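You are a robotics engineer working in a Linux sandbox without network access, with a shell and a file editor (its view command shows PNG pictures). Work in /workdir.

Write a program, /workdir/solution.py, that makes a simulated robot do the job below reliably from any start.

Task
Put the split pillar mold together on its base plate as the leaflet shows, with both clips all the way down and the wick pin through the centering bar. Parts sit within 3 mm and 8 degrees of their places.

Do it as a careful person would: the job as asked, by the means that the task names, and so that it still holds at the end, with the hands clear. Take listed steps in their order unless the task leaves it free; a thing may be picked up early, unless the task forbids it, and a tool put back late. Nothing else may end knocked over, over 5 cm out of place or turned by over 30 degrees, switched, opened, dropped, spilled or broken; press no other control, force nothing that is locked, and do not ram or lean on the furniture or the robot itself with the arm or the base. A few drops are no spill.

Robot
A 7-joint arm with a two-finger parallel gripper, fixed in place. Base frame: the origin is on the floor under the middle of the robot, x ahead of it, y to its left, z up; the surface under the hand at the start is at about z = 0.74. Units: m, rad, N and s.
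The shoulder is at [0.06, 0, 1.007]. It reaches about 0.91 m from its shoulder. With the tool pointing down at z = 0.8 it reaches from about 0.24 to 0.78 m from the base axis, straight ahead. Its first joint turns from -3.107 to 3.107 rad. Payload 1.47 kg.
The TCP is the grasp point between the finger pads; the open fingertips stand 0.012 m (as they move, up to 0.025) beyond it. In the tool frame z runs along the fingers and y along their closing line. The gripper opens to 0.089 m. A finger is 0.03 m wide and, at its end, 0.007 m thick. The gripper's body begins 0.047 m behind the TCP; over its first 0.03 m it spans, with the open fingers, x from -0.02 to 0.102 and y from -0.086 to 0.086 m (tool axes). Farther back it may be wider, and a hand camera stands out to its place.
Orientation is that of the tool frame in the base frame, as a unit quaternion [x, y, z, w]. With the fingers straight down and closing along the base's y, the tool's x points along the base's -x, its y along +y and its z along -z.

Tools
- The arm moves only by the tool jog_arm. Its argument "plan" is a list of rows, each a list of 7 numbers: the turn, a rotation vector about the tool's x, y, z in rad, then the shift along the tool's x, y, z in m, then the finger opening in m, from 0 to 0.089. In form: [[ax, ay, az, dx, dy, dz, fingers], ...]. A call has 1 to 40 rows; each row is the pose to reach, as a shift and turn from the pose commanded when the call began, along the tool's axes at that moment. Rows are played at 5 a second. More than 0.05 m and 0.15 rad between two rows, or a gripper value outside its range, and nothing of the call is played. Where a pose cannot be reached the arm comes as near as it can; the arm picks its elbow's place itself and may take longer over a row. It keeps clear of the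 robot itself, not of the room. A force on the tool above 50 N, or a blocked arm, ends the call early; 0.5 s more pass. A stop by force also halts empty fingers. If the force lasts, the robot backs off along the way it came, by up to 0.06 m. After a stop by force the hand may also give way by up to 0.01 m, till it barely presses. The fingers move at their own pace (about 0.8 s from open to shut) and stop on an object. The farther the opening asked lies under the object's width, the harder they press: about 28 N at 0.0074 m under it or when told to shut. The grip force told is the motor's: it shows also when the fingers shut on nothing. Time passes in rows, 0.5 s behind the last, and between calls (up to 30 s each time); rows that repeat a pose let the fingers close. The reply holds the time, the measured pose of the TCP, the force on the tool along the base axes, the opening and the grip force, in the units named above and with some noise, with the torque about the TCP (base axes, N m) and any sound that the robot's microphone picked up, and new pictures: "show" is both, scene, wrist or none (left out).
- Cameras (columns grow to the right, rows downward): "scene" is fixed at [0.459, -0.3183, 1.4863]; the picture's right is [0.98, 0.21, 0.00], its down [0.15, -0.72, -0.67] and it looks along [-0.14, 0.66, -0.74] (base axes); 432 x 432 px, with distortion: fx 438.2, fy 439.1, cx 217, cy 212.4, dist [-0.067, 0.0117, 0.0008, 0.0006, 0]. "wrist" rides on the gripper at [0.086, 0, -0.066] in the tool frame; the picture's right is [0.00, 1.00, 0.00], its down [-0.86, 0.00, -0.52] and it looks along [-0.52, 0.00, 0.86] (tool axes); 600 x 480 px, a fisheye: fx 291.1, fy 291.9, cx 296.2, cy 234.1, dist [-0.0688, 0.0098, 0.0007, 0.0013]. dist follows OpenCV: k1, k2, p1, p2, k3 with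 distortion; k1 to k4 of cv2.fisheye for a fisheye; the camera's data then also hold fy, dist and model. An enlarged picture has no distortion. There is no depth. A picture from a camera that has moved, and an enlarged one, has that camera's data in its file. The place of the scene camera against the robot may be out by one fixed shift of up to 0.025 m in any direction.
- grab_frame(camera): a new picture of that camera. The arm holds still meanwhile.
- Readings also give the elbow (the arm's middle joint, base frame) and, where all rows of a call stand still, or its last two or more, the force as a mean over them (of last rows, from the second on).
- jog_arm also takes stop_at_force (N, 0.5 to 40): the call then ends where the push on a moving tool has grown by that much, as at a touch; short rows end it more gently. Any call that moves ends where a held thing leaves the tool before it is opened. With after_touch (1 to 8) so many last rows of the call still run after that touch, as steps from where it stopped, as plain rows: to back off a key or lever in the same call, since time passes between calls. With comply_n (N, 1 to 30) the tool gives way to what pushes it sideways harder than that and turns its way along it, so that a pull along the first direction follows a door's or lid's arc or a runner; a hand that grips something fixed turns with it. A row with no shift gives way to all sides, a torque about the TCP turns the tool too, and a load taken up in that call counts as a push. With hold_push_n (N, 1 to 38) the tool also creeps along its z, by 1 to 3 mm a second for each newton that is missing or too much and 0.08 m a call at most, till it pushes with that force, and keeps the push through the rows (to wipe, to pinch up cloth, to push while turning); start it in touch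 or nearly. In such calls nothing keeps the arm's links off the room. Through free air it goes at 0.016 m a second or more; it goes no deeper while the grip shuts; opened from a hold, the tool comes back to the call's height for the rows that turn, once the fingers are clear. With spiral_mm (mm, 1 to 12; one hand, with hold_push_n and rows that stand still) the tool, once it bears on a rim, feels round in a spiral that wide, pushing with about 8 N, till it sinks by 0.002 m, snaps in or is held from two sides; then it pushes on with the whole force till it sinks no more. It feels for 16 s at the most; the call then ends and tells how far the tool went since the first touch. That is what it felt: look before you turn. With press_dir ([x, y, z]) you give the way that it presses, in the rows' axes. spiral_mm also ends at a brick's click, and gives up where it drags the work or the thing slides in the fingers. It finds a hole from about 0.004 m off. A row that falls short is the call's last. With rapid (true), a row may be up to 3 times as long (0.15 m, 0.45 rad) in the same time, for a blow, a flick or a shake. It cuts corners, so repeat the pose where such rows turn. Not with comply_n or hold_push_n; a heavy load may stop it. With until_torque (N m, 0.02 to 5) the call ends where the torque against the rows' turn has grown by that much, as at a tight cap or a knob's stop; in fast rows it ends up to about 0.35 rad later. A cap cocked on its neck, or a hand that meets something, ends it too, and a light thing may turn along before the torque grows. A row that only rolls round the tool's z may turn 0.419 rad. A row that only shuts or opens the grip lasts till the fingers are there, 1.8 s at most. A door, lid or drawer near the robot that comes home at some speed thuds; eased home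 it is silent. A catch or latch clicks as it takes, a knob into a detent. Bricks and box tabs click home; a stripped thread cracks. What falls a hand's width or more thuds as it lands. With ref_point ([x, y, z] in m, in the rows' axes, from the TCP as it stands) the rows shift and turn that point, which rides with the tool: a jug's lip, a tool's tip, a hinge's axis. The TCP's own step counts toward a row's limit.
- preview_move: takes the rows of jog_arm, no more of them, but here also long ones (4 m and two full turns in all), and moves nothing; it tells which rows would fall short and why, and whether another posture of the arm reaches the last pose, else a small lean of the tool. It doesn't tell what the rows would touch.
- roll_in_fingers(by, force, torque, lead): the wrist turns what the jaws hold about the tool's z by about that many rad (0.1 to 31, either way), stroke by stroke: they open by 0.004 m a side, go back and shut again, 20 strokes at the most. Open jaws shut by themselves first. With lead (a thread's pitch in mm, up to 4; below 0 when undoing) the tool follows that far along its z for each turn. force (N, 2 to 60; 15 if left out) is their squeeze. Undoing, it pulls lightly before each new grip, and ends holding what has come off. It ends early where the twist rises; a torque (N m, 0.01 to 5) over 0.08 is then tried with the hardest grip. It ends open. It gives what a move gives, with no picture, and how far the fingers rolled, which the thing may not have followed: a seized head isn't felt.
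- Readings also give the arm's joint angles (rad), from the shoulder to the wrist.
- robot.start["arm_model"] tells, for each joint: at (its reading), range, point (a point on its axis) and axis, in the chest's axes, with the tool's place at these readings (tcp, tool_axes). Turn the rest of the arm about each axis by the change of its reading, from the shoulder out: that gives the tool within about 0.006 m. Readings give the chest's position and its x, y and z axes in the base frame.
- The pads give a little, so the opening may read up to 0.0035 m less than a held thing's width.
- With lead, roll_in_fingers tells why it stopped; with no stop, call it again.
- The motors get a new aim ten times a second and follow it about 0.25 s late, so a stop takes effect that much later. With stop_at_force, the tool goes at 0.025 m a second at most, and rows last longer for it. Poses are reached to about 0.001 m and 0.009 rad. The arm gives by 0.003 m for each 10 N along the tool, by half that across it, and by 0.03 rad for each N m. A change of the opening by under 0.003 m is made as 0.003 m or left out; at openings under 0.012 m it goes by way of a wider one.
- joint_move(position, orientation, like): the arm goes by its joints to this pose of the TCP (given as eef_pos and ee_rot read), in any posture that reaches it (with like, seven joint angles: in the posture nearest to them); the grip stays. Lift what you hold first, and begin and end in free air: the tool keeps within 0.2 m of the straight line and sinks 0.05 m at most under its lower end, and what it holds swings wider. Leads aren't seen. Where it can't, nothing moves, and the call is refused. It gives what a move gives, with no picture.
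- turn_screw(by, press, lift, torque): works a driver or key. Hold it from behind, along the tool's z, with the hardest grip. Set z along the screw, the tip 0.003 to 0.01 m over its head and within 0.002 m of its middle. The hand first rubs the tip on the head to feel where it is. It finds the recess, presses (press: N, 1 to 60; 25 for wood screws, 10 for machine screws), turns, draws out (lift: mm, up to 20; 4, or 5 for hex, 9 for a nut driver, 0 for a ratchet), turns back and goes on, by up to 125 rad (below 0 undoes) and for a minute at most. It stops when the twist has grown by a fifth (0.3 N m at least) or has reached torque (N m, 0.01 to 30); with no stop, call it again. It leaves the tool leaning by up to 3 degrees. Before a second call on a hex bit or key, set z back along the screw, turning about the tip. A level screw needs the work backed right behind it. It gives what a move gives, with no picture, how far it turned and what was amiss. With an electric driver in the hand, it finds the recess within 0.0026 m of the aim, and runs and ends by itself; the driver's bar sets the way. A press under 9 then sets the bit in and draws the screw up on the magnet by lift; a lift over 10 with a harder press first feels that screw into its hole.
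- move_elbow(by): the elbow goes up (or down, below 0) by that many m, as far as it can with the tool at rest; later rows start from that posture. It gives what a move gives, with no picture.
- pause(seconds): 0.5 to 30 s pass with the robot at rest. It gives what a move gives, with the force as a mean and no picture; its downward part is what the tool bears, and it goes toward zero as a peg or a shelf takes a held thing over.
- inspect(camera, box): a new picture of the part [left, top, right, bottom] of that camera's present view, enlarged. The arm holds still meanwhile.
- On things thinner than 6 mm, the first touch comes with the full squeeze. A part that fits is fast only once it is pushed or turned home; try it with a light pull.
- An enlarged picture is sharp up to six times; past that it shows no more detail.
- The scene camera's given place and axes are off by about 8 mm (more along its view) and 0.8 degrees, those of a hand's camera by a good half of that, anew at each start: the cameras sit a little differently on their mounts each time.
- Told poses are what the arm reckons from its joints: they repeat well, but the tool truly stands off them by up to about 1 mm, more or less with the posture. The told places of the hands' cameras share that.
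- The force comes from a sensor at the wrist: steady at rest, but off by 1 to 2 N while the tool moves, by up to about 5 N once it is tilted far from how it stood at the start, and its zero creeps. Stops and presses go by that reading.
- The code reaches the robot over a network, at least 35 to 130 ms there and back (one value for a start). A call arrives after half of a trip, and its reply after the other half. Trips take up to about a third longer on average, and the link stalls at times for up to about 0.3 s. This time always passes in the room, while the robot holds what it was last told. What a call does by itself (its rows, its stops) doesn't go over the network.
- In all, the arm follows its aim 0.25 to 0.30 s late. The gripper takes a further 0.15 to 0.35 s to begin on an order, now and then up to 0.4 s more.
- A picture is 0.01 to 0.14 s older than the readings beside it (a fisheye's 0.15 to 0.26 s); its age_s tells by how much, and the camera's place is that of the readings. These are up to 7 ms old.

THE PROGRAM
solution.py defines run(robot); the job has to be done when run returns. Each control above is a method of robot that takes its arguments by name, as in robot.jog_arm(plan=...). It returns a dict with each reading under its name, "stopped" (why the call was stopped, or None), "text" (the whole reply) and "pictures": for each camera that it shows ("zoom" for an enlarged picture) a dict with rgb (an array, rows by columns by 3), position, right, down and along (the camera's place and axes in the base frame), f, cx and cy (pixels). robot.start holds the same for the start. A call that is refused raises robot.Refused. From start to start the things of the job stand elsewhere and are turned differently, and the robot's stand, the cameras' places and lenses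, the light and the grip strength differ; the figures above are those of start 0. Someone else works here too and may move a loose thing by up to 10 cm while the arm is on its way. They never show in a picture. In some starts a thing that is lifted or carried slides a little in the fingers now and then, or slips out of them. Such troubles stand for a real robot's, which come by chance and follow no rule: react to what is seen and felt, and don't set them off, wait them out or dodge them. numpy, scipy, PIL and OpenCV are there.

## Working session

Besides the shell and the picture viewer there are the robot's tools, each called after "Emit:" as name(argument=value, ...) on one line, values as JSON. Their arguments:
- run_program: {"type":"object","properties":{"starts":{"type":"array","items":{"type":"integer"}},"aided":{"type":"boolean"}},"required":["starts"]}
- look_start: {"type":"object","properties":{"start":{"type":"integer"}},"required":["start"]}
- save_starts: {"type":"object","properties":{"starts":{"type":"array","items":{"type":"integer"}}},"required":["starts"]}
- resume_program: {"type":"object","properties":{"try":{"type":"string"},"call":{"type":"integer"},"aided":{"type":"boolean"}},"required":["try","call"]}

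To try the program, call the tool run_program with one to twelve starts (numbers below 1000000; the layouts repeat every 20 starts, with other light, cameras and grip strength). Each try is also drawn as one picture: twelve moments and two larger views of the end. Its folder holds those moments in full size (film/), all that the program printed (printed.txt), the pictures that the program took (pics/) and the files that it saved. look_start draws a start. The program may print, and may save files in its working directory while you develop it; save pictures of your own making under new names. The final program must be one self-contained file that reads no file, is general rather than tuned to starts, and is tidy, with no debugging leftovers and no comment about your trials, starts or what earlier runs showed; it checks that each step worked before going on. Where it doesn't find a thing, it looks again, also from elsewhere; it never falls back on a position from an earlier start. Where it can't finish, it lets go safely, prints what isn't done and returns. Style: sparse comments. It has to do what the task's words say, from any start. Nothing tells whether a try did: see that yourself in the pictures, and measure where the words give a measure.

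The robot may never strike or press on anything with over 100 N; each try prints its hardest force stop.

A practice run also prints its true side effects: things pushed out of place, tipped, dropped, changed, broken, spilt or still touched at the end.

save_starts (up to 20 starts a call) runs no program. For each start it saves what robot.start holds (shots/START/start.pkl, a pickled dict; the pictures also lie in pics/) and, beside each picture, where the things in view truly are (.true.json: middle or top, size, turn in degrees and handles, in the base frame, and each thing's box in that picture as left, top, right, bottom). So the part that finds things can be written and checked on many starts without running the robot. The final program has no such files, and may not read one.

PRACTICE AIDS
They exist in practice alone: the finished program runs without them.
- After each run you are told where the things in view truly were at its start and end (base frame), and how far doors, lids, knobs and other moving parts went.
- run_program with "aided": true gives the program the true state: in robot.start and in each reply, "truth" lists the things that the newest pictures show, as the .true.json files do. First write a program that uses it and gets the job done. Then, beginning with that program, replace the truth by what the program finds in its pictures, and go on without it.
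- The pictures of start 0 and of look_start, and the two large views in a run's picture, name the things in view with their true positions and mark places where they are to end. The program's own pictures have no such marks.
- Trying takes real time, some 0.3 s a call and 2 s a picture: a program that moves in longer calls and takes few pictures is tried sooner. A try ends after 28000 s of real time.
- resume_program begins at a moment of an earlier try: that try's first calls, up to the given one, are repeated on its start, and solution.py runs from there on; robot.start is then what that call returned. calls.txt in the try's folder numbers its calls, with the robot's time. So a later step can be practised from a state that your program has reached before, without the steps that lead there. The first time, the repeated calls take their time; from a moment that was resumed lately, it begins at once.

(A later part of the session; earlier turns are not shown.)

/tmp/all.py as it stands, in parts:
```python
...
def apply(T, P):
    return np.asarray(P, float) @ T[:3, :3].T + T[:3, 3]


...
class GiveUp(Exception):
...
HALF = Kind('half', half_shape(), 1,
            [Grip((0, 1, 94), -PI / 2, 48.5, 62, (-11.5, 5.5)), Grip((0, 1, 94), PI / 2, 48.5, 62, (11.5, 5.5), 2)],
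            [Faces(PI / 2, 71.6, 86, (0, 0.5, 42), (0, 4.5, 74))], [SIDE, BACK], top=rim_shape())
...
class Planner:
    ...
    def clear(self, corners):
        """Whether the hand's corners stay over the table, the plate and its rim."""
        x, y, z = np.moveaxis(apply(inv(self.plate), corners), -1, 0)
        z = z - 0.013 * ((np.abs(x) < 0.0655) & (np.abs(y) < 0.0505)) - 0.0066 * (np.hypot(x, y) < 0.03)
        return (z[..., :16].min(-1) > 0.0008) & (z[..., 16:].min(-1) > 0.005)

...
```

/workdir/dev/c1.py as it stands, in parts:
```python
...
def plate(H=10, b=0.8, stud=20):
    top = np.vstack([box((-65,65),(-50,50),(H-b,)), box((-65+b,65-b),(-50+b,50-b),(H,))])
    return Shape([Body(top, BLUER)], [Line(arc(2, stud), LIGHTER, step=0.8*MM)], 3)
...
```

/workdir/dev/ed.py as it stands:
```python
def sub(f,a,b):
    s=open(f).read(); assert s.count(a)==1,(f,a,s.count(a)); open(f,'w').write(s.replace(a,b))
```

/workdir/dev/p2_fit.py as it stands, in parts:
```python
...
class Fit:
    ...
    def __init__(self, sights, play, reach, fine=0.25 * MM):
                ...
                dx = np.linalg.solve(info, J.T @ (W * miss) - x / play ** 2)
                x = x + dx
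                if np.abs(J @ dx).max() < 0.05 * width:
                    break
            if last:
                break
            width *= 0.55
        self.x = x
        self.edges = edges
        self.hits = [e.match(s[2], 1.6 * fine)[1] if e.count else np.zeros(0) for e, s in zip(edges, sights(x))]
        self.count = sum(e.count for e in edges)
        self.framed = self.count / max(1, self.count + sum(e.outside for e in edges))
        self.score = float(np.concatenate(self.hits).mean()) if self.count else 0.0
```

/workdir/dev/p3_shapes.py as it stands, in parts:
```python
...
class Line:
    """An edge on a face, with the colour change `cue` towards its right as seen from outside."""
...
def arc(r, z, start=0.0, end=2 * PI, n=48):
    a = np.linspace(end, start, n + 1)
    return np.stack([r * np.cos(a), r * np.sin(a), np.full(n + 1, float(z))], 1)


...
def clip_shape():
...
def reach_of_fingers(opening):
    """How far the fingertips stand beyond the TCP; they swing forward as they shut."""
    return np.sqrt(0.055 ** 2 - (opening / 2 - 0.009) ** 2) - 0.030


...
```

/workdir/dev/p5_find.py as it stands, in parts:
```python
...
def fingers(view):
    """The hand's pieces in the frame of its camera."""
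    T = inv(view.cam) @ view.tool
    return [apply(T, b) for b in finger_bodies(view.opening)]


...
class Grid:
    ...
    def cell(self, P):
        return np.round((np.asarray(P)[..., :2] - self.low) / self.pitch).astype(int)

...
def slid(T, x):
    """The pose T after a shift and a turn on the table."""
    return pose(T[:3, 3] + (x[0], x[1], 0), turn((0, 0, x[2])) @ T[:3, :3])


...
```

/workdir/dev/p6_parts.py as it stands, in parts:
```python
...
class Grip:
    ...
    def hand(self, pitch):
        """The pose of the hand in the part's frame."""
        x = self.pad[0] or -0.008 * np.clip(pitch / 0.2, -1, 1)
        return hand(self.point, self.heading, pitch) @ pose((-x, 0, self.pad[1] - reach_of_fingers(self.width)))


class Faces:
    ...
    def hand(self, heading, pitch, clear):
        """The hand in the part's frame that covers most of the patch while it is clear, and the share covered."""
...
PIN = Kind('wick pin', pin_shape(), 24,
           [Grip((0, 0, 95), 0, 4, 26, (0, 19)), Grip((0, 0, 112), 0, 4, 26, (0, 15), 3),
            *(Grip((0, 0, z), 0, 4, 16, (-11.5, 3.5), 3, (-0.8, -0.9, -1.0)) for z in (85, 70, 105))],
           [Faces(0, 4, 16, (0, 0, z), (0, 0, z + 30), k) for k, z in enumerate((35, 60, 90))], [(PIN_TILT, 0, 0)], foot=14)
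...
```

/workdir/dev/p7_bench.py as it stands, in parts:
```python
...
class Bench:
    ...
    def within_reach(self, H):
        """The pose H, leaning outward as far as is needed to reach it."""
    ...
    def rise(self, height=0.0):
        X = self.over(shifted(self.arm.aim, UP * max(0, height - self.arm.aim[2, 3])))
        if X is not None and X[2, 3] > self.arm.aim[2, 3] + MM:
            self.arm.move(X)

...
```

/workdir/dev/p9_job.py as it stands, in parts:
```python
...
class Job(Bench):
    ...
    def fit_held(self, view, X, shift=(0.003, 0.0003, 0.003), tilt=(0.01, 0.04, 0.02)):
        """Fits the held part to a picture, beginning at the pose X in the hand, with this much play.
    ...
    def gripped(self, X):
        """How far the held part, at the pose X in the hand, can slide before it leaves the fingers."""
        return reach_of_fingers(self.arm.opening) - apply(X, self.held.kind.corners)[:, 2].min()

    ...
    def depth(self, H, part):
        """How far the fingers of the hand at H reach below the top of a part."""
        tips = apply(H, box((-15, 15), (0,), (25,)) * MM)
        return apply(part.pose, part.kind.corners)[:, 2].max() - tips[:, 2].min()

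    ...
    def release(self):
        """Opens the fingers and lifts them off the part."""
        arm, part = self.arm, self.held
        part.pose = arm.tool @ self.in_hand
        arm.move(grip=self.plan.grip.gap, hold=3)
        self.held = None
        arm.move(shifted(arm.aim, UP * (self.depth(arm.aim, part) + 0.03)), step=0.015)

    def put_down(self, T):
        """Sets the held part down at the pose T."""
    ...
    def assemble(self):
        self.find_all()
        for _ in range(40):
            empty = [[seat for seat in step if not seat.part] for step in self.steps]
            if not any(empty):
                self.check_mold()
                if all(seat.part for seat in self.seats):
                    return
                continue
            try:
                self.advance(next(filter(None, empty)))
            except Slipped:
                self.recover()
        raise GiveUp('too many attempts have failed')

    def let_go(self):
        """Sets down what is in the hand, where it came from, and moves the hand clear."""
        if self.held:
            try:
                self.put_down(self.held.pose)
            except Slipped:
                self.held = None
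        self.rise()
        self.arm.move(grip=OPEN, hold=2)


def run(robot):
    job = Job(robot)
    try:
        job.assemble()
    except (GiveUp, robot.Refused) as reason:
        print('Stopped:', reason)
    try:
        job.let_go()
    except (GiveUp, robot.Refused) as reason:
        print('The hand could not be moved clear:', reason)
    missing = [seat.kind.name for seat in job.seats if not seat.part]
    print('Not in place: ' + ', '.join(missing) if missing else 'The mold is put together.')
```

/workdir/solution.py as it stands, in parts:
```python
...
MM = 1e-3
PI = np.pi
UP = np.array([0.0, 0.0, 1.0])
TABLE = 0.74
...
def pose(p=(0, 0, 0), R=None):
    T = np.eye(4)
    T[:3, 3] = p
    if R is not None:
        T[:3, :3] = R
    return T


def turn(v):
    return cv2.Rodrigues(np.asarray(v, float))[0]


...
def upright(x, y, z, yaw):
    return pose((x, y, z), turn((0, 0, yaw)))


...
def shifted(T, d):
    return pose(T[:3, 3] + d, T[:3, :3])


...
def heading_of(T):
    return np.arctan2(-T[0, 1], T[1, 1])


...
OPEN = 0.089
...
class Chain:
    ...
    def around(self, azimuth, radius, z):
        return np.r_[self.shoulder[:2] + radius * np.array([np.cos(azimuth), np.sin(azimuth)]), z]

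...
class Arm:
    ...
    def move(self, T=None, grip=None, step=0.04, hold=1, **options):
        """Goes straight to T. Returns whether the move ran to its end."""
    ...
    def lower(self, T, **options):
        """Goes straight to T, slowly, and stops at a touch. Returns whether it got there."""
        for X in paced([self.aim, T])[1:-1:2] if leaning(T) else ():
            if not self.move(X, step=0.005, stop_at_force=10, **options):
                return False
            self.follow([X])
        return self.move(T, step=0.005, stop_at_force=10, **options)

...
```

Emit:
run_program(starts=[90,91,92,93,94,95,96,97,98,99])

```text
start 90: the program ran to its end; ended at 480 s after 342 calls; force stops 0; side effects: none; picture: runs/040_start90/film.png
truly, at the start (base frame, m): mold base plate middle [0.447, 0.438, 0.75], turned 45.0 degrees; mold seal middle [0.273, 0.272, 0.748], turned 138.0 degrees; wick pin middle [0.539, 0.299, 0.82], turned -48.0 degrees; mold half middle [0.362, 0.508, 0.79], turned -30.0 degrees; mold half middle [0.602, 0.215, 0.79], turned 96.0 degrees; mold clip middle [0.46, 0.231, 0.769], turned -30.0 degrees; mold clip middle [0.236, 0.595, 0.769], turned 119.0 degrees; pouring collar middle [0.317, 0.649, 0.754], turned -22.0 degrees; centering bar middle [0.648, 0.3, 0.748], turned -169.0 degrees; wick pin holder middle [0.539, 0.299, 0.751], turned -48.0 degrees
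truly, at the end (base frame, m): mold base plate middle [0.447, 0.438, 0.75], turned 45.0 degrees; wick pin middle [0.447, 0.438, 0.827], turned -45.0 degrees; mold half middle [0.455, 0.429, 0.803], turned -134.0 degrees; mold half middle [0.438, 0.446, 0.803], turned 46.0 degrees; mold clip middle [0.423, 0.414, 0.8], turned -134.0 degrees; mold clip middle [0.471, 0.462, 0.8], turned 46.0 degrees; pouring collar middle [0.446, 0.438, 0.856], turned -10.0 degrees; centering bar middle [0.446, 0.439, 0.871], turned -135.0 degrees; wick pin holder middle [0.539, 0.299, 0.751], turned -48.0 degrees; pillar mold leaflet middle [0.448, 0.744, 0.873], turned -44.0 degrees; sample candle pair middle [0.735, 0.495, 0.834], turned 135.0 degrees
The mold is put together.
no route | real 573 s

start 91: the program ran to its end; ended at 463 s after 332 calls; force stops 0; side effects: none; picture: runs/040_start91/film.png
truly, at the start (base frame, m): mold base plate middle [0.341, 0.346, 0.75], turned 99.0 degrees; mold seal middle [0.279, 0.502, 0.748], turned 35.0 degrees; wick pin middle [0.605, 0.317, 0.82], turned -77.0 degrees; mold half middle [0.358, 0.506, 0.79], turned -44.0 degrees; mold half middle [0.66, 0.204, 0.79], turned 152.0 degrees; mold clip middle [0.53, 0.231, 0.769], turned -38.0 degrees; mold clip middle [0.22, 0.449, 0.769], turned 176.0 degrees; pouring collar middle [0.181, 0.649, 0.754], turned -144.0 degrees; centering bar middle [0.566, 0.177, 0.748], turned -152.0 degrees; pillar mold leaflet middle [0.474, 0.637, 0.873], turned -41.0 degrees; fall candle middle [-0.045, 0.719, 0.824], turned -41.0 degrees
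truly, at the end (base frame, m): mold base plate middle [0.341, 0.346, 0.75], turned 99.0 degrees; wick pin middle [0.341, 0.347, 0.827], turned -82.0 degrees; mold half middle [0.353, 0.349, 0.803], turned -81.0 degrees; mold half middle [0.329, 0.345, 0.803], turned 99.0 degrees; mold clip middle [0.346, 0.314, 0.8], turned -82.0 degrees; mold clip middle [0.337, 0.38, 0.8], turned 98.0 degrees; pouring collar middle [0.342, 0.347, 0.856], turned -162.0 degrees; centering bar middle [0.341, 0.347, 0.871], turned -82.0 degrees; pillar mold leaflet middle [0.474, 0.637, 0.873], turned -41.0 degrees; wick pin holder middle [0.605, 0.317, 0.751], turned -77.0 degrees
The mold is put together.
 | real 531 s

start 92: the program ran to its end; ended at 820 s after 564 calls; force stops 0; side effects: none; picture: runs/040_start92/film.png
truly, at the start (base frame, m): mold base plate middle [0.412, -0.076, 0.75], turned -21.0 degrees; mold seal middle [0.398, 0.127, 0.748], turned -65.0 degrees; wick pin middle [0.6, -0.229, 0.82], turned -86.0 degrees; mold half middle [0.553, 0.158, 0.79], turned -73.0 degrees; mold half middle [0.528, -0.214, 0.79], turned 85.0 degrees; mold clip middle [0.525, -0.116, 0.769], turned -67.0 degrees; mold clip middle [0.475, 0.137, 0.769], turned 80.0 degrees; pouring collar middle [0.579, 0.335, 0.754], turned 173.0 degrees; centering bar middle [0.599, -0.022, 0.748], turned -53.0 degrees
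truly, at the end (base frame, m): mold base plate middle [0.412, -0.076, 0.75], turned -21.0 degrees; mold seal middle [0.412, -0.076, 0.761], turned -66.0 degrees; wick pin middle [0.412, -0.076, 0.827], turned -158.0 degrees; mold half middle [0.417, -0.064, 0.803], turned -20.0 degrees; mold half middle [0.409, -0.087, 0.803], turned 160.0 degrees; mold clip middle [0.444, -0.087, 0.8], turned -19.0 degrees; mold clip middle [0.381, -0.064, 0.8], turned 158.0 degrees; pouring collar middle [0.413, -0.076, 0.856], turned 176.0 degrees; centering bar middle [0.413, -0.075, 0.871], turned -21.0 degrees; wick pin holder middle [0.6, -0.229, 0.751], turned -86.0 degrees; sample candle pair middle [0.82, -0.22, 0.834], turned 90.0 degrees; pillar mold leaflet middle [0.824, 0.121, 0.873], turned -90.0 degrees
The wick pin slipped out of the fingers; looking for it.
The clip slipped out of the fingers; looking for it.
The mold is put together.
SLIP wick pin; again wick pin; aside; again wick pin; NOT PICKED wick pin; aside; again wick pin; NOT PICKED wick pin; aside; SLIP clip; again clip; aside | real 814 s

start 93: the program ran to its end; ended at 719 s after 475 calls; force stops 0; side effects: none; picture: runs/040_start93/film.png
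truly, at the start (base frame, m): mold base plate middle [0.337, 0.358, 0.75], turned -15.0 degrees; mold seal middle [0.333, 0.532, 0.748], turned -102.0 degrees; wick pin middle [0.513, 0.417, 0.82], turned -45.0 degrees; mold half middle [0.228, 0.575, 0.79], turned -22.0 degrees; mold half middle [0.504, 0.236, 0.79], turned 146.0 degrees; mold clip middle [0.491, 0.321, 0.769], turned -69.0 degrees; mold clip middle [0.246, 0.464, 0.769], turned 151.0 degrees; pouring collar middle [0.274, 0.735, 0.754], turned 167.0 degrees; centering bar middle [0.517, 0.136, 0.748], turned 111.0 degrees
truly, at the end (base frame, m): mold base plate middle [0.337, 0.358, 0.75], turned -15.0 degrees; wick pin middle [0.338, 0.358, 0.827], turned -44.0 degrees; mold half middle [0.34, 0.37, 0.803], turned -14.0 degrees; mold half middle [0.334, 0.346, 0.803], turned 166.0 degrees; mold clip middle [0.37, 0.35, 0.8], turned -14.0 degrees; mold clip middle [0.304, 0.367, 0.8], turned 166.0 degrees; pouring collar middle [0.337, 0.358, 0.856], turned 174.0 degrees; centering bar middle [0.338, 0.358, 0.871], turned 165.0 degrees; wick pin holder middle [0.513, 0.417, 0.751], turned -45.0 degrees; sample candle pair middle [0.735, 0.495, 0.834], turned 135.0 degrees; pillar mold leaflet middle [0.468, 0.775, 0.873], turned -49.0 degrees
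The seal slipped out of the fingers; looking for it.
The clip slipped out of the fingers; looking for it.
The mold is put together.
SLIP seal; again seal; SLIP clip; again clip; aside; no route; TRAVEL FAILED | real 733 s

start 94: the program ran to its end; ended at 468 s after 334 calls; force stops 0; side effects: none; picture: runs/040_start94/film.png
truly, at the start (base frame, m): mold base plate middle [0.569, -0.012, 0.75], turned -21.0 degrees; mold seal middle [0.475, -0.131, 0.748], turned 9.0 degrees; wick pin middle [0.648, -0.171, 0.82], turned -55.0 degrees; mold half middle [0.48, 0.188, 0.79], turned -77.0 degrees; mold half middle [0.454, -0.259, 0.79], turned 65.0 degrees; mold clip middle [0.521, -0.192, 0.769], turned -107.0 degrees; mold clip middle [0.367, 0.167, 0.769], turned 102.0 degrees; pouring collar middle [0.54, 0.38, 0.754], turned -36.0 degrees; centering bar middle [0.372, 0.051, 0.748], turned -93.0 degrees; wick pin holder middle [0.648, -0.171, 0.751], turned -55.0 degrees; pillar mold leaflet middle [0.826, 0.181, 0.873], turned -94.0 degrees
truly, at the end (base frame, m): mold base plate middle [0.569, -0.012, 0.75], turned -21.0 degrees; wick pin middle [0.569, -0.012, 0.827], turned -47.0 degrees; mold half middle [0.573, -0.001, 0.803], turned -22.0 degrees; mold half middle [0.564, -0.024, 0.803], turned 158.0 degrees; mold clip middle [0.6, -0.025, 0.8], turned -21.0 degrees; mold clip middle [0.538, 0.0, 0.8], turned 159.0 degrees; pouring collar middle [0.569, -0.012, 0.856], turned -38.0 degrees; centering bar middle [0.57, -0.013, 0.871], turned -22.0 degrees; wick pin holder middle [0.648, -0.171, 0.751], turned -55.0 degrees; pillar mold leaflet middle [0.826, 0.181, 0.873], turned -94.0 degrees; sample candle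 pair middle [0.82, -0.17, 0.834], turned 90.0 degrees
The mold is put together.
 | real 560 s

start 95: the program ran to its end; ended at 481 s after 333 calls; force stops 0; side effects: none; picture: runs/040_start95/film.png
truly, at the start (base frame, m): mold base plate middle [0.479, 0.384, 0.75], turned 43.0 degrees; mold seal middle [0.347, 0.345, 0.748], turned -172.0 degrees; wick pin middle [0.623, 0.268, 0.82], turned -82.0 degrees; mold half middle [0.496, 0.526, 0.79], turned -21.0 degrees; mold half middle [0.777, 0.283, 0.79], turned 125.0 degrees; mold clip middle [0.535, 0.304, 0.769], turned -83.0 degrees; mold clip middle [0.371, 0.625, 0.769], turned 131.0 degrees; pouring collar middle [0.192, 0.658, 0.754], turned 91.0 degrees; centering bar middle [0.622, 0.131, 0.748], turned 18.0 degrees
truly, at the end (base frame, m): mold base plate middle [0.479, 0.384, 0.75], turned 43.0 degrees; wick pin middle [0.48, 0.384, 0.827], turned -85.0 degrees; mold half middle [0.471, 0.393, 0.803], turned 43.0 degrees; mold half middle [0.488, 0.375, 0.803], turned -137.0 degrees; mold clip middle [0.455, 0.361, 0.8], turned -137.0 degrees; mold clip middle [0.504, 0.408, 0.8], turned 43.0 degrees; pouring collar middle [0.48, 0.385, 0.856], turned 79.0 degrees; centering bar middle [0.479, 0.385, 0.871], turned 43.0 degrees; wick pin holder middle [0.623, 0.268, 0.751], turned -82.0 degrees; pillar mold leaflet middle [0.553, 0.739, 0.873], turned -39.0 degrees
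The mold is put together.
 | real 567 s

start 96: the program ran to its end; ended at 559 s after 410 calls; force stops 0; side effects: none; picture: runs/040_start96/film.png
truly, at the start (base frame, m): mold base plate middle [0.568, -0.04, 0.75], turned 74.0 degrees; mold seal middle [0.348, -0.126, 0.748], turned -151.0 degrees; wick pin middle [0.632, -0.191, 0.82], turned -113.0 degrees; mold half middle [0.508, 0.101, 0.79], turned -60.0 degrees; mold half middle [0.482, -0.274, 0.79], turned 50.0 degrees; mold clip middle [0.503, -0.196, 0.769], turned -132.0 degrees; mold clip middle [0.394, 0.237, 0.769], turned 90.0 degrees; pouring collar middle [0.364, 0.068, 0.754], turned -169.0 degrees; centering bar middle [0.446, -0.441, 0.748], turned 126.0 degrees; pillar mold leaflet middle [0.796, 0.113, 0.873], turned -91.0 degrees; wick pin holder middle [0.632, -0.191, 0.751], turned -113.0 degrees
truly, at the end (base frame, m): mold base plate middle [0.568, -0.04, 0.75], turned 74.0 degrees; mold seal middle [0.568, -0.041, 0.761], turned -159.0 degrees; wick pin middle [0.568, -0.04, 0.827], turned -115.0 degrees; mold half middle [0.58, -0.044, 0.803], turned -106.0 degrees; mold half middle [0.557, -0.037, 0.803], turned 74.0 degrees; mold clip middle [0.559, -0.073, 0.8], turned -106.0 degrees; mold clip middle [0.578, -0.008, 0.8], turned 74.0 degrees; pouring collar middle [0.569, -0.041, 0.856], turned 171.0 degrees; centering bar middle [0.569, -0.04, 0.871], turned 74.0 degrees; wick pin holder middle [0.632, -0.191, 0.751], turned -113.0 degrees; pillar mold leaflet middle [0.796, 0.113, 0.873], turned -91.0 degrees; sample candle pair middle [0.82, -0.22, 0.834], turned 90.0 degrees
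The mold is put together.
SEAT False centering bar; again centering bar | real 669 s

start 97: the program ran to its end; ended at 450 s after 329 calls; force stops 0; side effects: none; picture: runs/040_start97/film.png
truly, at the start (base frame, m): mold base plate middle [0.378, 0.412, 0.75], turned 177.0 degrees; mold seal middle [0.538, 0.384, 0.748], turned 92.0 degrees; wick pin middle [0.609, 0.436, 0.82], turned -82.0 degrees; mold half middle [0.211, 0.491, 0.79], turned -26.0 degrees; mold half middle [0.469, 0.141, 0.79], turned 145.0 degrees; mold clip middle [0.408, 0.278, 0.769], turned -72.0 degrees; mold clip middle [0.061, 0.449, 0.769], turned -177.0 degrees; pouring collar middle [0.262, 0.604, 0.754], turned 150.0 degrees; centering bar middle [0.578, 0.14, 0.748], turned 70.0 degrees
truly, at the end (base frame, m): mold base plate middle [0.378, 0.412, 0.75], turned 177.0 degrees; wick pin middle [0.379, 0.413, 0.827], turned -86.0 degrees; mold half middle [0.379, 0.425, 0.803], turned -4.0 degrees; mold half middle [0.377, 0.4, 0.803], turned 176.0 degrees; mold clip middle [0.345, 0.415, 0.8], turned 177.0 degrees; pouring collar middle [0.378, 0.413, 0.856], turned 157.0 degrees; centering bar middle [0.378, 0.413, 0.871], turned -3.0 degrees; wick pin holder middle [0.609, 0.436, 0.751], turned -82.0 degrees; pillar mold leaflet middle [0.455, 0.773, 0.873], turned -45.0 degrees; sample candle pair middle [0.735, 0.495, 0.834], turned 135.0 degrees
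The mold is put together.
off; press clip 1.1; press clip 1.2 | real 557 s

start 98: the program ran to its end; ended at 677 s after 485 calls; force stops 0; side effects: none; picture: runs/040_start98/film.png
truly, at the start (base frame, m): mold base plate middle [0.238, 0.386, 0.75], turned 119.0 degrees; mold seal middle [0.126, 0.641, 0.748], turned -111.0 degrees; wick pin middle [0.418, 0.47, 0.82], turned -73.0 degrees; mold half middle [0.232, 0.636, 0.79], turned -49.0 degrees; mold half middle [0.385, 0.207, 0.79], turned 93.0 degrees; mold clip middle [0.439, 0.397, 0.769], turned -38.0 degrees; mold clip middle [0.031, 0.534, 0.769], turned 126.0 degrees; pouring collar middle [0.083, 0.47, 0.754], turned -78.0 degrees; centering bar middle [0.567, 0.421, 0.748], turned 161.0 degrees; wick pin holder middle [0.418, 0.47, 0.751], turned -73.0 degrees; pillar mold leaflet middle [0.301, 0.797, 0.873], turned -55.0 degrees
truly, at the end (base frame, m): mold base plate middle [0.238, 0.386, 0.75], turned 119.0 degrees; mold seal middle [0.238, 0.386, 0.761], turned 172.0 degrees; wick pin middle [0.238, 0.386, 0.827], turned -76.0 degrees; mold half middle [0.248, 0.393, 0.803], turned -60.0 degrees; mold half middle [0.227, 0.381, 0.803], turned 120.0 degrees; mold clip middle [0.254, 0.358, 0.8], turned -60.0 degrees; mold clip middle [0.221, 0.416, 0.8], turned 120.0 degrees; pouring collar middle [0.237, 0.386, 0.856], turned -100.0 degrees; centering bar middle [0.238, 0.386, 0.871], turned 119.0 degrees; wick pin holder middle [0.418, 0.47, 0.751], turned -73.0 degrees
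The seal slipped out of the fingers; looking for it.
The clip slipped out of the fingers; looking for it.
The mold is put together.
NOT HELD seal; SLIP seal; again seal; SLIP clip; again clip; aside; no route | real 744 s

start 99: the program ran to its end; ended at 752 s after 496 calls; force stops 0; side effects: none; picture: runs/040_start99/film.png
truly, at the start (base frame, m): mold base plate middle [0.459, 0.049, 0.75], turned -80.0 degrees; mold seal middle [0.591, -0.029, 0.748], turned -70.0 degrees; wick pin middle [0.603, -0.144, 0.82], turned -82.0 degrees; mold half middle [0.556, 0.079, 0.79], turned -80.0 degrees; mold half middle [0.471, -0.182, 0.79], turned 110.0 degrees; mold clip middle [0.527, -0.057, 0.769], turned -71.0 degrees; mold clip middle [0.518, 0.261, 0.769], turned 72.0 degrees; pouring collar middle [0.437, 0.211, 0.754], turned -20.0 degrees; centering bar middle [0.364, -0.036, 0.748], turned -106.0 degrees; wick pin holder middle [0.603, -0.144, 0.751], turned -82.0 degrees
truly, at the end (base frame, m): mold base plate middle [0.459, 0.049, 0.75], turned -80.0 degrees; mold seal middle [0.46, 0.049, 0.761], turned -60.0 degrees; wick pin middle [0.46, 0.049, 0.827], turned -89.0 degrees; mold half middle [0.471, 0.051, 0.803], turned -78.0 degrees; mold half middle [0.447, 0.047, 0.803], turned 102.0 degrees; mold clip middle [0.453, 0.083, 0.8], turned 101.0 degrees; mold clip middle [0.467, 0.016, 0.8], turned -78.0 degrees; pouring collar middle [0.459, 0.049, 0.856], turned -55.0 degrees; centering bar middle [0.46, 0.048, 0.871], turned -80.0 degrees; wick pin holder middle [0.603, -0.144, 0.751], turned -82.0 degrees; pillar mold leaflet middle [0.795, 0.155, 0.873], turned -92.0 degrees
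The half slipped out of the fingers; looking for it.
The mold is put together.
SLIP half; again half; aside; unseen clip; again clip; NOT PICKED clip; aside | real 793 s
```

```bash
cd /workdir/runs; grep -E "centering|inspect_seat" 040_start96/trace.txt | tail -12 | cut -c1-170; echo; grep -E "clip" 040_start97/trace.txt | grep -E "press|inspect|insert" | cut -c1-130;  grep -E " push " 040_start97/trace.txt; echo; awk '/SLIP wick/{f=1} /insert wick/{f=0} f' 040_start92/trace.txt | grep -vE "base plate|play True" | cut -c1-150
```

```text
  495 inspect_seat centering bar SEAT False centering bar [-2.6 -0.3  0.9 -0.9 -0.3  0.1] #112 0.73/143 0.73/143 
  503 matches centering bar #114 0.32 [567.6 -42.3 863.4] 74.1; 0.25 [711.8  38.4 748. ] -90.9 tilt 90; 0.22 [711.9 -15.6 748. ] -90.3 tilt 90; 0.22 [711.9  54.9 748. ] -
  503 examine centering bar 0.71 [568.2 -42.5 864.4] 74.2 #118 (cpu 4)
  497 find_again again centering bar [568.2 -42.5 864.4] 74.2 (cpu 5)
  520 choose ---- centering bar seat cost 6.7 lean 0.0 -> 0.0 
  526 see centering bar True [568.1 -42.7 864.4] 74.3 #119 0.76/126 0.76/126 
  529 see centering bar True [568.2 -43.1 864.4] 74.3 #120 0.73/126 0.73/126 
  536 insert centering bar short 1.2 
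  547 inspect_seat centering bar True [-0.5 -0.5  1.4  0.2 -0.5  0. ] #125 0.78/126 0.78/126 
  553 inspect_seat clip True [-0.6 -0.3  1.6 -0.2 -0.1 -0.6] #128 0.53/240 0.58/215 
  554 inspect_seat clip True [ 1.   0.  -1.2  0.4  0.5  0. ] #130 0.45/271 0.45/271 
  555 inspect_seat centering bar True [-0.5 -0.2  0.8 -0.8 -0.   0.2] #132 0.75/145 0.75/145 

  238 insert clip short 0.1 
  260 press press clip 1.1 
  283 inspect_seat clip True [-0.2 -0.6  1.6 -0.2  0.3 -0.3] #64 0.83/199 0.83/199 
  306 insert clip short 0.2 (cpu 4)
  331 press press clip 1.2 
  354 inspect_seat clip True [ 0.2 -0.7  1.8  0.   0.7  0.2] #75 0.83/199 0.83/199 
  439 inspect_seat clip True [-0.1 -0.4 -0.5 -0.2 -0.   0.1] #96 0.68/199 0.67/199 
  440 inspect_seat clip True [ 0.5 -0.8  2.2 -0.3  0.6 -0.2] #100 0.83/199 0.83/199 
   86 push F [-0.8 -2.6 19. ] 
  263 push F [-1.3 -2.2 19.3] 
  334 push F [ 0.1 -2.  18.9] 

  137 SLIP wick pin [461.4 -56.7 907. ] 90.0 tilt 180 stopped in row 21: the held thing left the tool; the commanded pose is now the measured one
  145 inspect_seat seal True [-1.6 -0.1  4.3 -0.4 -0.8  0. ] #33 0.84/98 0.84/98 
  154 matches wick pin #35 0.39 [509.7 -30.5 753.8] -86.6 tilt 95; 0.21 [527.6 -30.1 753.8] -86.8 tilt 95; 0.19 [468.6 145.8 754. ] 3.9; 0.16 [ 526.3 
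  154 examine wick pin 0.63 [509.4 -31.2 753.9] -87.3 tilt 89 #39 
  146 find_again again wick pin [509.4 -31.2 753.9] -87.3 tilt 89 (cpu 4)
  170 choose ---- wick pin aside cost 31.0 lean 30.0 -> 7.0 (cpu 4)
  186 see wick pin True [510.4 -31.9 753.9] -87.1 tilt 89 #40 0.61/79 0.61/79 
  189 see wick pin True [510.5 -31.8 753.9] -87.0 tilt 89 #41 0.64/77 0.52/74 
  210 matches wick pin #43 0.40 [510.3 -45.8 753.8] -95.3 tilt 95; 0.25 [521.2 -46.6 753.8] -92.0 tilt 95; 0.18 [217.6 175.7 754. ] 2.1; 0.16 [469.9 1
  210 examine wick pin 0.62 [509.9 -46.2 753.2] -93.9 tilt 86 #47 
  202 find_again again wick pin [509.9 -46.2 753.2] -93.9 tilt 86 (cpu 4)
  170 pick NOT PICKED wick pin (cpu 4)
  226 choose ---- wick pin aside cost 30.2 lean 0.0 -> 9.0 (cpu 4)
  241 see wick pin True [509.3 -47.4 753.2] -93.9 tilt 86 #48 0.61/109 0.61/109 
  244 see wick pin True [509.5 -47.7 753.2] -93.9 tilt 86 #49 0.59/109 0.58/109 
  264 matches wick pin #51 0.35 [511.5 -46.  753.8] -91.3 tilt 95; 0.24 [524.3 -46.4 753.8] -91.2 tilt 95; 0.18 [218.5 174.7 754. ] -3.4; 0.17 [539.4 
  264 examine wick pin 0.63 [511.3 -46.9 752.5] -92.8 tilt 86 #55 
  257 find_again again wick pin [511.3 -46.9 752.5] -92.8 tilt 86 (cpu 4)
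  226 pick NOT PICKED wick pin (cpu 4)
  281 choose ---- wick pin aside cost 41.0 lean 32.0 -> 2.0 (cpu 4)
  302 see wick pin True [511.9 -45.9 752.5] -93.0 tilt 86 #56 0.50/99 0.50/99 
  304 see wick pin True [511.4 -45.5 752.5] -92.8 tilt 86 #57 0.56/81 0.56/81 
  309 see_standing True o 0.0041 at [-40.4   1.7  16.3] axis [56.8 -0.2] bias 0.2 0.49 #58 
  281 pick o 0.0041 
  311 route z 0.800..0.860 n 36 
  321 play False z 0.7706 F [0.0, 0.0, 0.8] o 0.0041 stopped in row 14: the force on the tool changed by as much as was ask  
  333 examine wick pin 0.59 [336.9 285.1 753.8] 84.7 tilt 95 #62 
  348 choose ---- wick pin seat cost 11.9 lean 49.0 -> 46.0 
  362 see wick pin True [338.3 285.9 753.8] 84.4 tilt 95 #63 0.44/160 0.43/160 
  365 see wick pin True [337.9 286.1 753.8] 84.5 tilt 95 #64 0.42/158 0.41/158 
  371 see_standing True o 0.0041 at [48.5  0.3 80.1] axis [-41.    0.7] bias 1.0 0.53 #65 
  348 pick o 0.0041 
  372 route z 0.809..0.908 n 36 
  386 see_held True o 0.0041 at [48.5  0.8 80.2] axis [-41.    0.4] bias 1.0 0.47 #66 
  388 see_held True o 0.0041 at [48.4  0.8 80.3] axis [-40.9   0.4] bias 1.0 0.46 #68 
  388 see seal True [412.5 -76.5 753. ] 158.7 #70 0.57/98 0.61/98 
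  390 play False z 0.8527 F [0.0, 0.5, 0.6] o 0.0041 stopped in row 16: the force on the tool changed by as much as was ask  
  388 touch_down 0.0 0.0 -> 1.0 
```

```bash
cd /workdir/dev; mkdir -p old/v6; cp p[0-9]_*.py old/v6/; awk 'length>120{print FILENAME":"FNR": "$0}' p[0-9]_*.py; grep -n "#" p[0-9]_*.py | grep -v "# ------"
```

```text
p3_shapes.py:75:                  [Line(arc(4.25, 14.4), -LIGHTER, step=1.2 * MM), Line(arc(4.25, 1.6)[::-1], -LIGHTER, -UP, step=1.2 * MM)])
p3_shapes.py:82:                  [Line(arc(12.22, 10), ANY, behind=(0,), step=1.5 * MM), Line(arc(12.93, 9.2), ANY, behind=(0,), step=1.5 * MM),
p5_find.py:152:         self.taken = cv2.morphologyEx((self.bench & (bare == 0)).astype(np.uint8), cv2.MORPH_OPEN, np.ones((2, 2), np.uint8))
p5_find.py:168:             mask = cv2.fillConvexPoly(np.zeros_like(self.taken), cv2.convexHull(self.grid.cell(corners).astype(np.int32)), 1)
p6_parts.py:89:            [Faces(0, 4, 16, (0, 0, z), (0, 0, z + 30), k) for k, z in enumerate((35, 60, 90))], [(PIN_TILT, 0, 0)], foot=14)
p6_parts.py:93: CLIP = Kind('clip', clip_shape(), 1, [Grip((0, 0, 43), PI, 17.5, 32, (-8, 13)), Grip((0, 0, 49), 0, 17.5, 32, (10, 9), 4)],
p7_bench.py:69:         return self.within_reach(hand(self.chain.around(az, np.clip(radius - 0.04, 0.45, 0.68), TABLE + 0.32), az + PI, 0.54))
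p7_bench.py:90:         """The score of a fit, which counts less under the table or on a large thing like the leaflet with its drawings."""
p7_bench.py:125:         fit = Fit(lambda x: [(v, PLATE.shape, inv(v.tool @ mount @ nudge(x[3:])) @ slid(P, x), fingers(v)) for v in near],
p7_bench.py:251:         """Measures a part against its place `home` on the plate, from up to three sides. Returns whether it sits there."""
p8_plan.py:76:             ends = [(self.risk(H, grip, True) + 0.1 * abs(wrap(heading_of(H) - heading_of(begin))), H, s) for H, s in ends]
p8_plan.py:98:                         G, share = faces.hand(heading, angle, lambda P: self.clear(apply(T, P)) & self.clear(apply(X, P)))
p8_plan.py:170:                            + [apply(held, lattice(b.corners.min(0), b.corners.max(0), 0.015)) for b in self.kind.shape.bodies])
p9_job.py:54:             for z, pitch, x, spin in product(np.arange(0, min(self.gripped(X), 0.045), 0.005), (0, 0.1, -0.1, 0.22, -0.22),
p9_job.py:57:                 guess = self.slipped(self.slipped(X, (x, 0, -z, 0, 0, 0)), (0, 0, 0, 0, pitch, 0)) @ upright(0, 0, 0, spin)
p9_job.py:183:         self.in_hand = pose(true, turn(np.cross(self.in_hand[:3, 2], shaft / np.linalg.norm(shaft))) @ self.in_hand[:3, :3])
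p9_job.py:214:         ways = [home @ s @ hand((x, 0, kind.height + reach_of_fingers(opening)), a) for s in kind.spins for a in (0, PI)]
p9_job.py:316:         orders = [[(p.part, p.to_seat(s)) for p, s in zip(planners, order)] for order in (seats, seats[::-1])[:len(seats)]]
p9_job.py:332:         if arm.lower(shifted(begin, UP * (self.depth(begin, part) + 0.015))) and arm.move(begin, step=0.004, stop_at_force=5):
```

```bash
cd /workdir/dev; cat > e9.py <<'E'
from ed import sub
sub('p3_shapes.py','''step=1.2 * MM), Line(arc(4.25, 1.6)''','''step=1.2 * MM),
                  Line(arc(4.25, 1.6)''')
sub('p3_shapes.py','''step=1.5 * MM), Line(arc(12.93, 9.2)''','''step=1.5 * MM),
                  Line(arc(12.93, 9.2)''')
sub('p5_find.py','''        self.taken = cv2.morphologyEx((self.bench & (bare == 0)).astype(np.uint8), cv2.MORPH_OPEN, np.ones((2, 2), np.uint8))
''','''        other = (self.bench & (bare == 0)).astype(np.uint8)
        self.taken = cv2.morphologyEx(other, cv2.MORPH_OPEN, np.ones((2, 2), np.uint8))
''')
sub('p5_find.py','''            mask = cv2.fillConvexPoly(np.zeros_like(self.taken), cv2.convexHull(self.grid.cell(corners).astype(np.int32)), 1)
''','''            outline = cv2.convexHull(self.grid.cell(corners).astype(np.int32))
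            mask = cv2.fillConvexPoly(np.zeros_like(self.taken), outline, 1)
''')
sub('p6_parts.py','''enumerate((35, 60, 90))], [(PIN''','''enumerate((35, 60, 90))],
           [(PIN''')
sub('p6_parts.py','''clip_shape(), 1, [Grip''','''clip_shape(), 1,
            [Grip''')
sub('p7_bench.py','''        return self.within_reach(hand(self.chain.around(az, np.clip(radius - 0.04, 0.45, 0.68), TABLE + 0.32), az + PI, 0.54))
''','''        p = self.chain.around(az, np.clip(radius - 0.04, 0.45, 0.68), TABLE + 0.32)
        return self.within_reach(hand(p, az + PI, 0.54))
''')
sub('p7_bench.py','on a large thing like the leaflet with its drawings.','on a large thing, such as the leaflet.')
sub('p7_bench.py','''@ slid(P, x), fingers(v)) for v in near],''','''@ slid(P, x), fingers(v))
                             for v in near],''')
sub('p7_bench.py','Measures a part against its place `home` on the plate, from up to three sides. Returns whether it sits there.','Whether a part sits at the pose `home` on the plate, as seen from up to three sides.')
sub('p8_plan.py','''heading_of(begin))), H, s) for H, s in ends]''','''heading_of(begin))), H, s)
                    for H, s in ends]''')
sub('p8_plan.py','''faces.hand(heading, angle, lambda P''','''faces.hand(heading, angle,
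                                              lambda P''')
sub('p8_plan.py','''0.015)) for b in self.kind.shape.bodies])''','''0.015))
                              for b in self.kind.shape.bodies])''')
f='p9_job.py'
sub(f,'''            for z, pitch, x, spin in product(np.arange(0, min(self.gripped(X), 0.045), 0.005), (0, 0.1, -0.1, 0.22, -0.22),
''','''            for z, pitch, x, spin in product(np.arange(0, min(self.gripped(X), 0.045), 0.005),
                                             (0, 0.1, -0.1, 0.22, -0.22),
''')
sub(f,'''(0, 0, 0, 0, pitch, 0)) @ upright(0, 0, 0, spin)
                fit = self.fit_held(view, guess)
''','''(0, 0, 0, 0, pitch, 0))
                fit = self.fit_held(view, guess @ upright(0, 0, 0, spin))
''')
sub(f,'''        self.in_hand = pose(true, turn(np.cross(self.in_hand[:3, 2], shaft / np.linalg.norm(shaft))) @ self.in_hand[:3, :3])
''','''        tilt = turn(np.cross(self.in_hand[:3, 2], shaft / np.linalg.norm(shaft)))
        self.in_hand = pose(true, tilt @ self.in_hand[:3, :3])
''')
sub(f,'''reach_of_fingers(opening)), a) for s in''','''reach_of_fingers(opening)), a)
                for s in''')
sub(f,'''zip(planners, order)] for order in''','''zip(planners, order)]
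                  for order in''')
sub(f,'''        if arm.lower(shifted(begin, UP * (self.depth(begin, part) + 0.015))) and arm.move(begin, step=0.004, stop_at_force=5):
''','''        above = shifted(begin, UP * (self.depth(begin, part) + 0.015))
        if arm.lower(above) and arm.move(begin, step=0.004, stop_at_force=5):
''')
sub(f,'''            except Slipped:
                self.held = None
        self.rise()
        self.arm.move(grip=OPEN, hold=2)
''','''            except Slipped:
                self.held = None
        self.rise()
        self.arm.move(grip=OPEN, hold=2)
        self.rise(self.HIGH)
''')
sub(f,'''    except (GiveUp, robot.Refused) as reason:
        print('Stopped:', reason)''','''    except Exception as reason:
        print('Stopped:', reason)''')
sub(f,'''    except (GiveUp, robot.Refused) as reason:
        print('The hand''','''    except Exception as reason:
        print('The hand''')
sub('p2_fit.py','''        self.edges = edges
        self.hits = [e''','''        hits = [e''')
sub('p2_fit.py','np.concatenate(self.hits)','np.concatenate(hits)')
E
python3 e9.py; cat > build.sh <<'E'
#!/bin/bash
cd /workdir/dev
expose() { sed 's/^        hits = \[e/        self.edges = edges; self.hits = hits = [e/; s/print(.Stopped:., reason)/print("Stopped:", reason, traceback.format_exc()[-700:])/'; }
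if [ "$1" = final ]; then cat p[0-9]_*.py > ../solution.py
elif [ -n "$1" ]; then (cat p[0-9]_*.py dbg.py $1.py; echo "$2") | expose > ../solution.py
else cat p[0-9]_*.py dbg.py | expose > ../solution.py; fi
python3 -m py_compile ../solution.py && wc -l ../solution.py
E
./build.sh final; awk 'length>120' ../solution.py | wc -l; grep -n -iE "truth|open\(|pickle|debug|trial|start [0-9]|print\(" ../solution.py; diff <(cat old/v6/p[0-9]_*.py) ../solution.py | grep -c '^[<>]'
```

```text
1925 ../solution.py
0
1814:        print(f'The {part.kind.name} slipped out of the fingers; looking for it.')
1919:        print('Stopped:', reason)
1923:        print('The hand could not be moved clear:', reason)
1925:    print('Not in place: ' + ', '.join(missing) if missing else 'The mold is put together.')
66
```

```bash
cd /workdir/dev; cat > e10.py <<'E'
from ed import sub
sub('p9_job.py','''        """Sets down what is in the hand, where it came from, and moves the hand clear."""
        if self.held:
            try:
                self.put_down(self.held.pose)
            except Slipped:
                self.held = None
        self.rise()
        self.arm.move(grip=OPEN, hold=2)
''','''        """Sets down what is in the hand, where it came from or else straight below, and moves the hand clear."""
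        arm = self.arm
        try:
            if self.held:
                self.put_down(self.held.pose)
        except GiveUp:
            lowest = apply(arm.aim @ self.in_hand, self.held.kind.corners)[:, 2].min()
            arm.holding = None
            arm.lower(shifted(arm.aim, UP * (TABLE - 0.004 - lowest)))
            self.release()
        except Slipped:
            self.held = None
        self.rise()
        arm.move(grip=OPEN, hold=2)
''')
E
python3 e10.py; cat > inj3.py <<'E'


_carry, _line = Job.carry, Job.line_up
def _c(self, H):
    if self.plate.pose[1, 3] < 0.2 and self.held.kind is HALF: raise GiveUp('test: no carry')
    return _carry(self, H)
def _l(self, h):
    r = _line(self, h)
    if self.held.kind is HALF: raise GiveUp('test: give up')
    return r
Job.carry, Job.line_up = _c, _l
E
./build.sh inj3 ""
```

```text
2033 ../solution.py
```

Emit:
run_program(starts=[1,2], aided=true)

```text
start 1: the program ran to its end; ended at 199 s after 144 calls; force stops 0; side effects: none; picture: runs/041_start1/film.png
truly, at the start (base frame, m): mold base plate middle [0.395, 0.257, 0.75], turned -140.0 degrees; mold seal middle [0.269, 0.424, 0.748], turned 81.0 degrees; wick pin middle [0.605, 0.349, 0.82], turned -41.0 degrees; mold half middle [0.352, 0.385, 0.79], turned -42.0 degrees; mold half middle [0.658, 0.151, 0.79], turned 141.0 degrees; mold clip middle [0.355, 0.163, 0.769], turned -25.0 degrees; mold clip middle [0.254, 0.542, 0.769], turned 137.0 degrees; pouring collar middle [0.219, 0.612, 0.754], turned -125.0 degrees; centering bar middle [0.532, 0.111, 0.748], turned -7.0 degrees; wick pin holder middle [0.605, 0.349, 0.751], turned -41.0 degrees
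truly, at the end (base frame, m): mold base plate middle [0.395, 0.257, 0.75], turned -140.0 degrees; mold seal middle [0.395, 0.257, 0.761], turned 103.0 degrees; wick pin middle [0.395, 0.257, 0.827], turned -45.0 degrees; mold half middle [0.352, 0.385, 0.79], turned -42.0 degrees; mold half middle [0.659, 0.152, 0.79], turned 141.0 degrees; mold clip middle [0.355, 0.163, 0.769], turned -25.0 degrees; mold clip middle [0.254, 0.542, 0.769], turned 137.0 degrees; pouring collar middle [0.219, 0.612, 0.754], turned -125.0 degrees; centering bar middle [0.532, 0.111, 0.748], turned -7.0 degrees; wick pin holder middle [0.605, 0.349, 0.751], turned -41.0 degrees; sample candle pair middle [0.771, 0.46, 0.834], turned 135.0 degrees
Stopped: test: give up line 1897, in assemble
    self.advance(next(filter(None, empty)))
    ~~~~~~~~~~~~^^^^^^^^^^^^^^^^^^^^^^^^^^^
  File "solution.py", line 1880, in advance
    return self.place(part, plan.seat)
           ~~~~~~~~~~^^^^^^^^^^^^^^^^^
  File "solution.py", line 1944, in g
    r = f(self, *a, **k)
  File "solution.py", line 1760, in place
    height = self.insert(seat)
  File "solution.py", line 1944, in g
    r = f(self, *a, **k)
  File "solution.py", line 1728, in insert
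    seen = self.line_up(hover)
  File "solution.py", line 2030, in _l
    if self.held.kind is HALF: raise GiveUp('test: give up')
                               ^^^^^^^^^^^^^^^^^^^^^^^^^^^^^
<run_path>.GiveUp: test: give up

Not in place: half, half, clip, clip, collar, centering bar
 | real 189 s

start 2: the program ran to its end; ended at 227 s after 169 calls; force stops 0; side effects: none; picture: runs/041_start2/film.png
truly, at the start (base frame, m): mold base plate middle [0.373, 0.152, 0.75], turned 150.0 degrees; mold seal middle [0.581, 0.039, 0.748], turned -47.0 degrees; wick pin middle [0.488, -0.034, 0.82], turned -115.0 degrees; mold half middle [0.498, 0.262, 0.79], turned -94.0 degrees; mold half middle [0.463, -0.267, 0.79], turned 95.0 degrees; mold clip middle [0.435, -0.109, 0.769], turned -75.0 degrees; mold clip middle [0.307, 0.32, 0.769], turned 98.0 degrees; pouring collar middle [0.514, 0.166, 0.754], turned -119.0 degrees; centering bar middle [0.393, 0.003, 0.748], turned 51.0 degrees; wick pin holder middle [0.488, -0.034, 0.751], turned -115.0 degrees
truly, at the end (base frame, m): mold base plate middle [0.373, 0.152, 0.75], turned 150.0 degrees; mold seal middle [0.373, 0.152, 0.761], turned -42.0 degrees; wick pin middle [0.373, 0.152, 0.827], turned -107.0 degrees; mold half middle [0.498, 0.263, 0.79], turned -94.0 degrees; mold half middle [0.463, -0.267, 0.79], turned 95.0 degrees; mold clip middle [0.435, -0.109, 0.769], turned -75.0 degrees; mold clip middle [0.307, 0.32, 0.769], turned 98.0 degrees; pouring collar middle [0.514, 0.166, 0.754], turned -119.0 degrees; centering bar middle [0.393, 0.003, 0.748], turned 51.0 degrees; pillar mold leaflet middle [0.746, 0.263, 0.873], turned -89.0 degrees; wick pin holder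 middle [0.488, -0.034, 0.751], turned -115.0 degrees
The seal slipped out of the fingers; looking for it.
Stopped: test: no carry "solution.py", line 1760, in place
    height = self.insert(seat)
  File "solution.py", line 1944, in g
    r = f(self, *a, **k)
  File "solution.py", line 1728, in insert
    seen = self.line_up(hover)
  File "solution.py", line 2029, in _l
    r = _line(self, h)
  File "solution.py", line 1681, in line_up
    self.carry(self.over_seat(hover, out=0.06 * (kind is HALF)))
    ~~~~~~~~~~^^^^^^^^^^^^^^^^^^^^^^^^^^^^^^^^^^^^^^^^^^^^^^^^^^
  File "solution.py", line 2026, in _c
    if self.plate.pose[1, 3] < 0.2 and self.held.kind is HALF: raise GiveUp('test: no carry')
                                                               ^^^^^^^^^^^^^^^^^^^^^^^^^^^^^^
<run_path>.GiveUp: test: no carry

Not in place: half, half, clip, clip, collar, centering bar
SLIP seal; again seal | real 199 s
```

```bash
cd /workdir/dev; ./build.sh final; md5sum ../solution.py; tail -22 ../solution.py
```

```text
1931 ../solution.py
c680719f90b6f369e14a8e08cad2d6e5  ../solution.py
            arm.holding = None
            arm.lower(shifted(arm.aim, UP * (TABLE - 0.004 - lowest)))
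            self.release()
        except Slipped:
            self.held = None
        self.rise()
        arm.move(grip=OPEN, hold=2)
        self.rise(self.HIGH)


def run(robot):
    job = Job(robot)
    try:
        job.assemble()
    except Exception as reason:
        print('Stopped:', reason)
    try:
        job.let_go()
    except Exception as reason:
        print('The hand could not be moved clear:', reason)
    missing = [seat.kind.name for seat in job.seats if not seat.part]
    print('Not in place: ' + ', '.join(missing) if missing else 'The mold is put together.')
```

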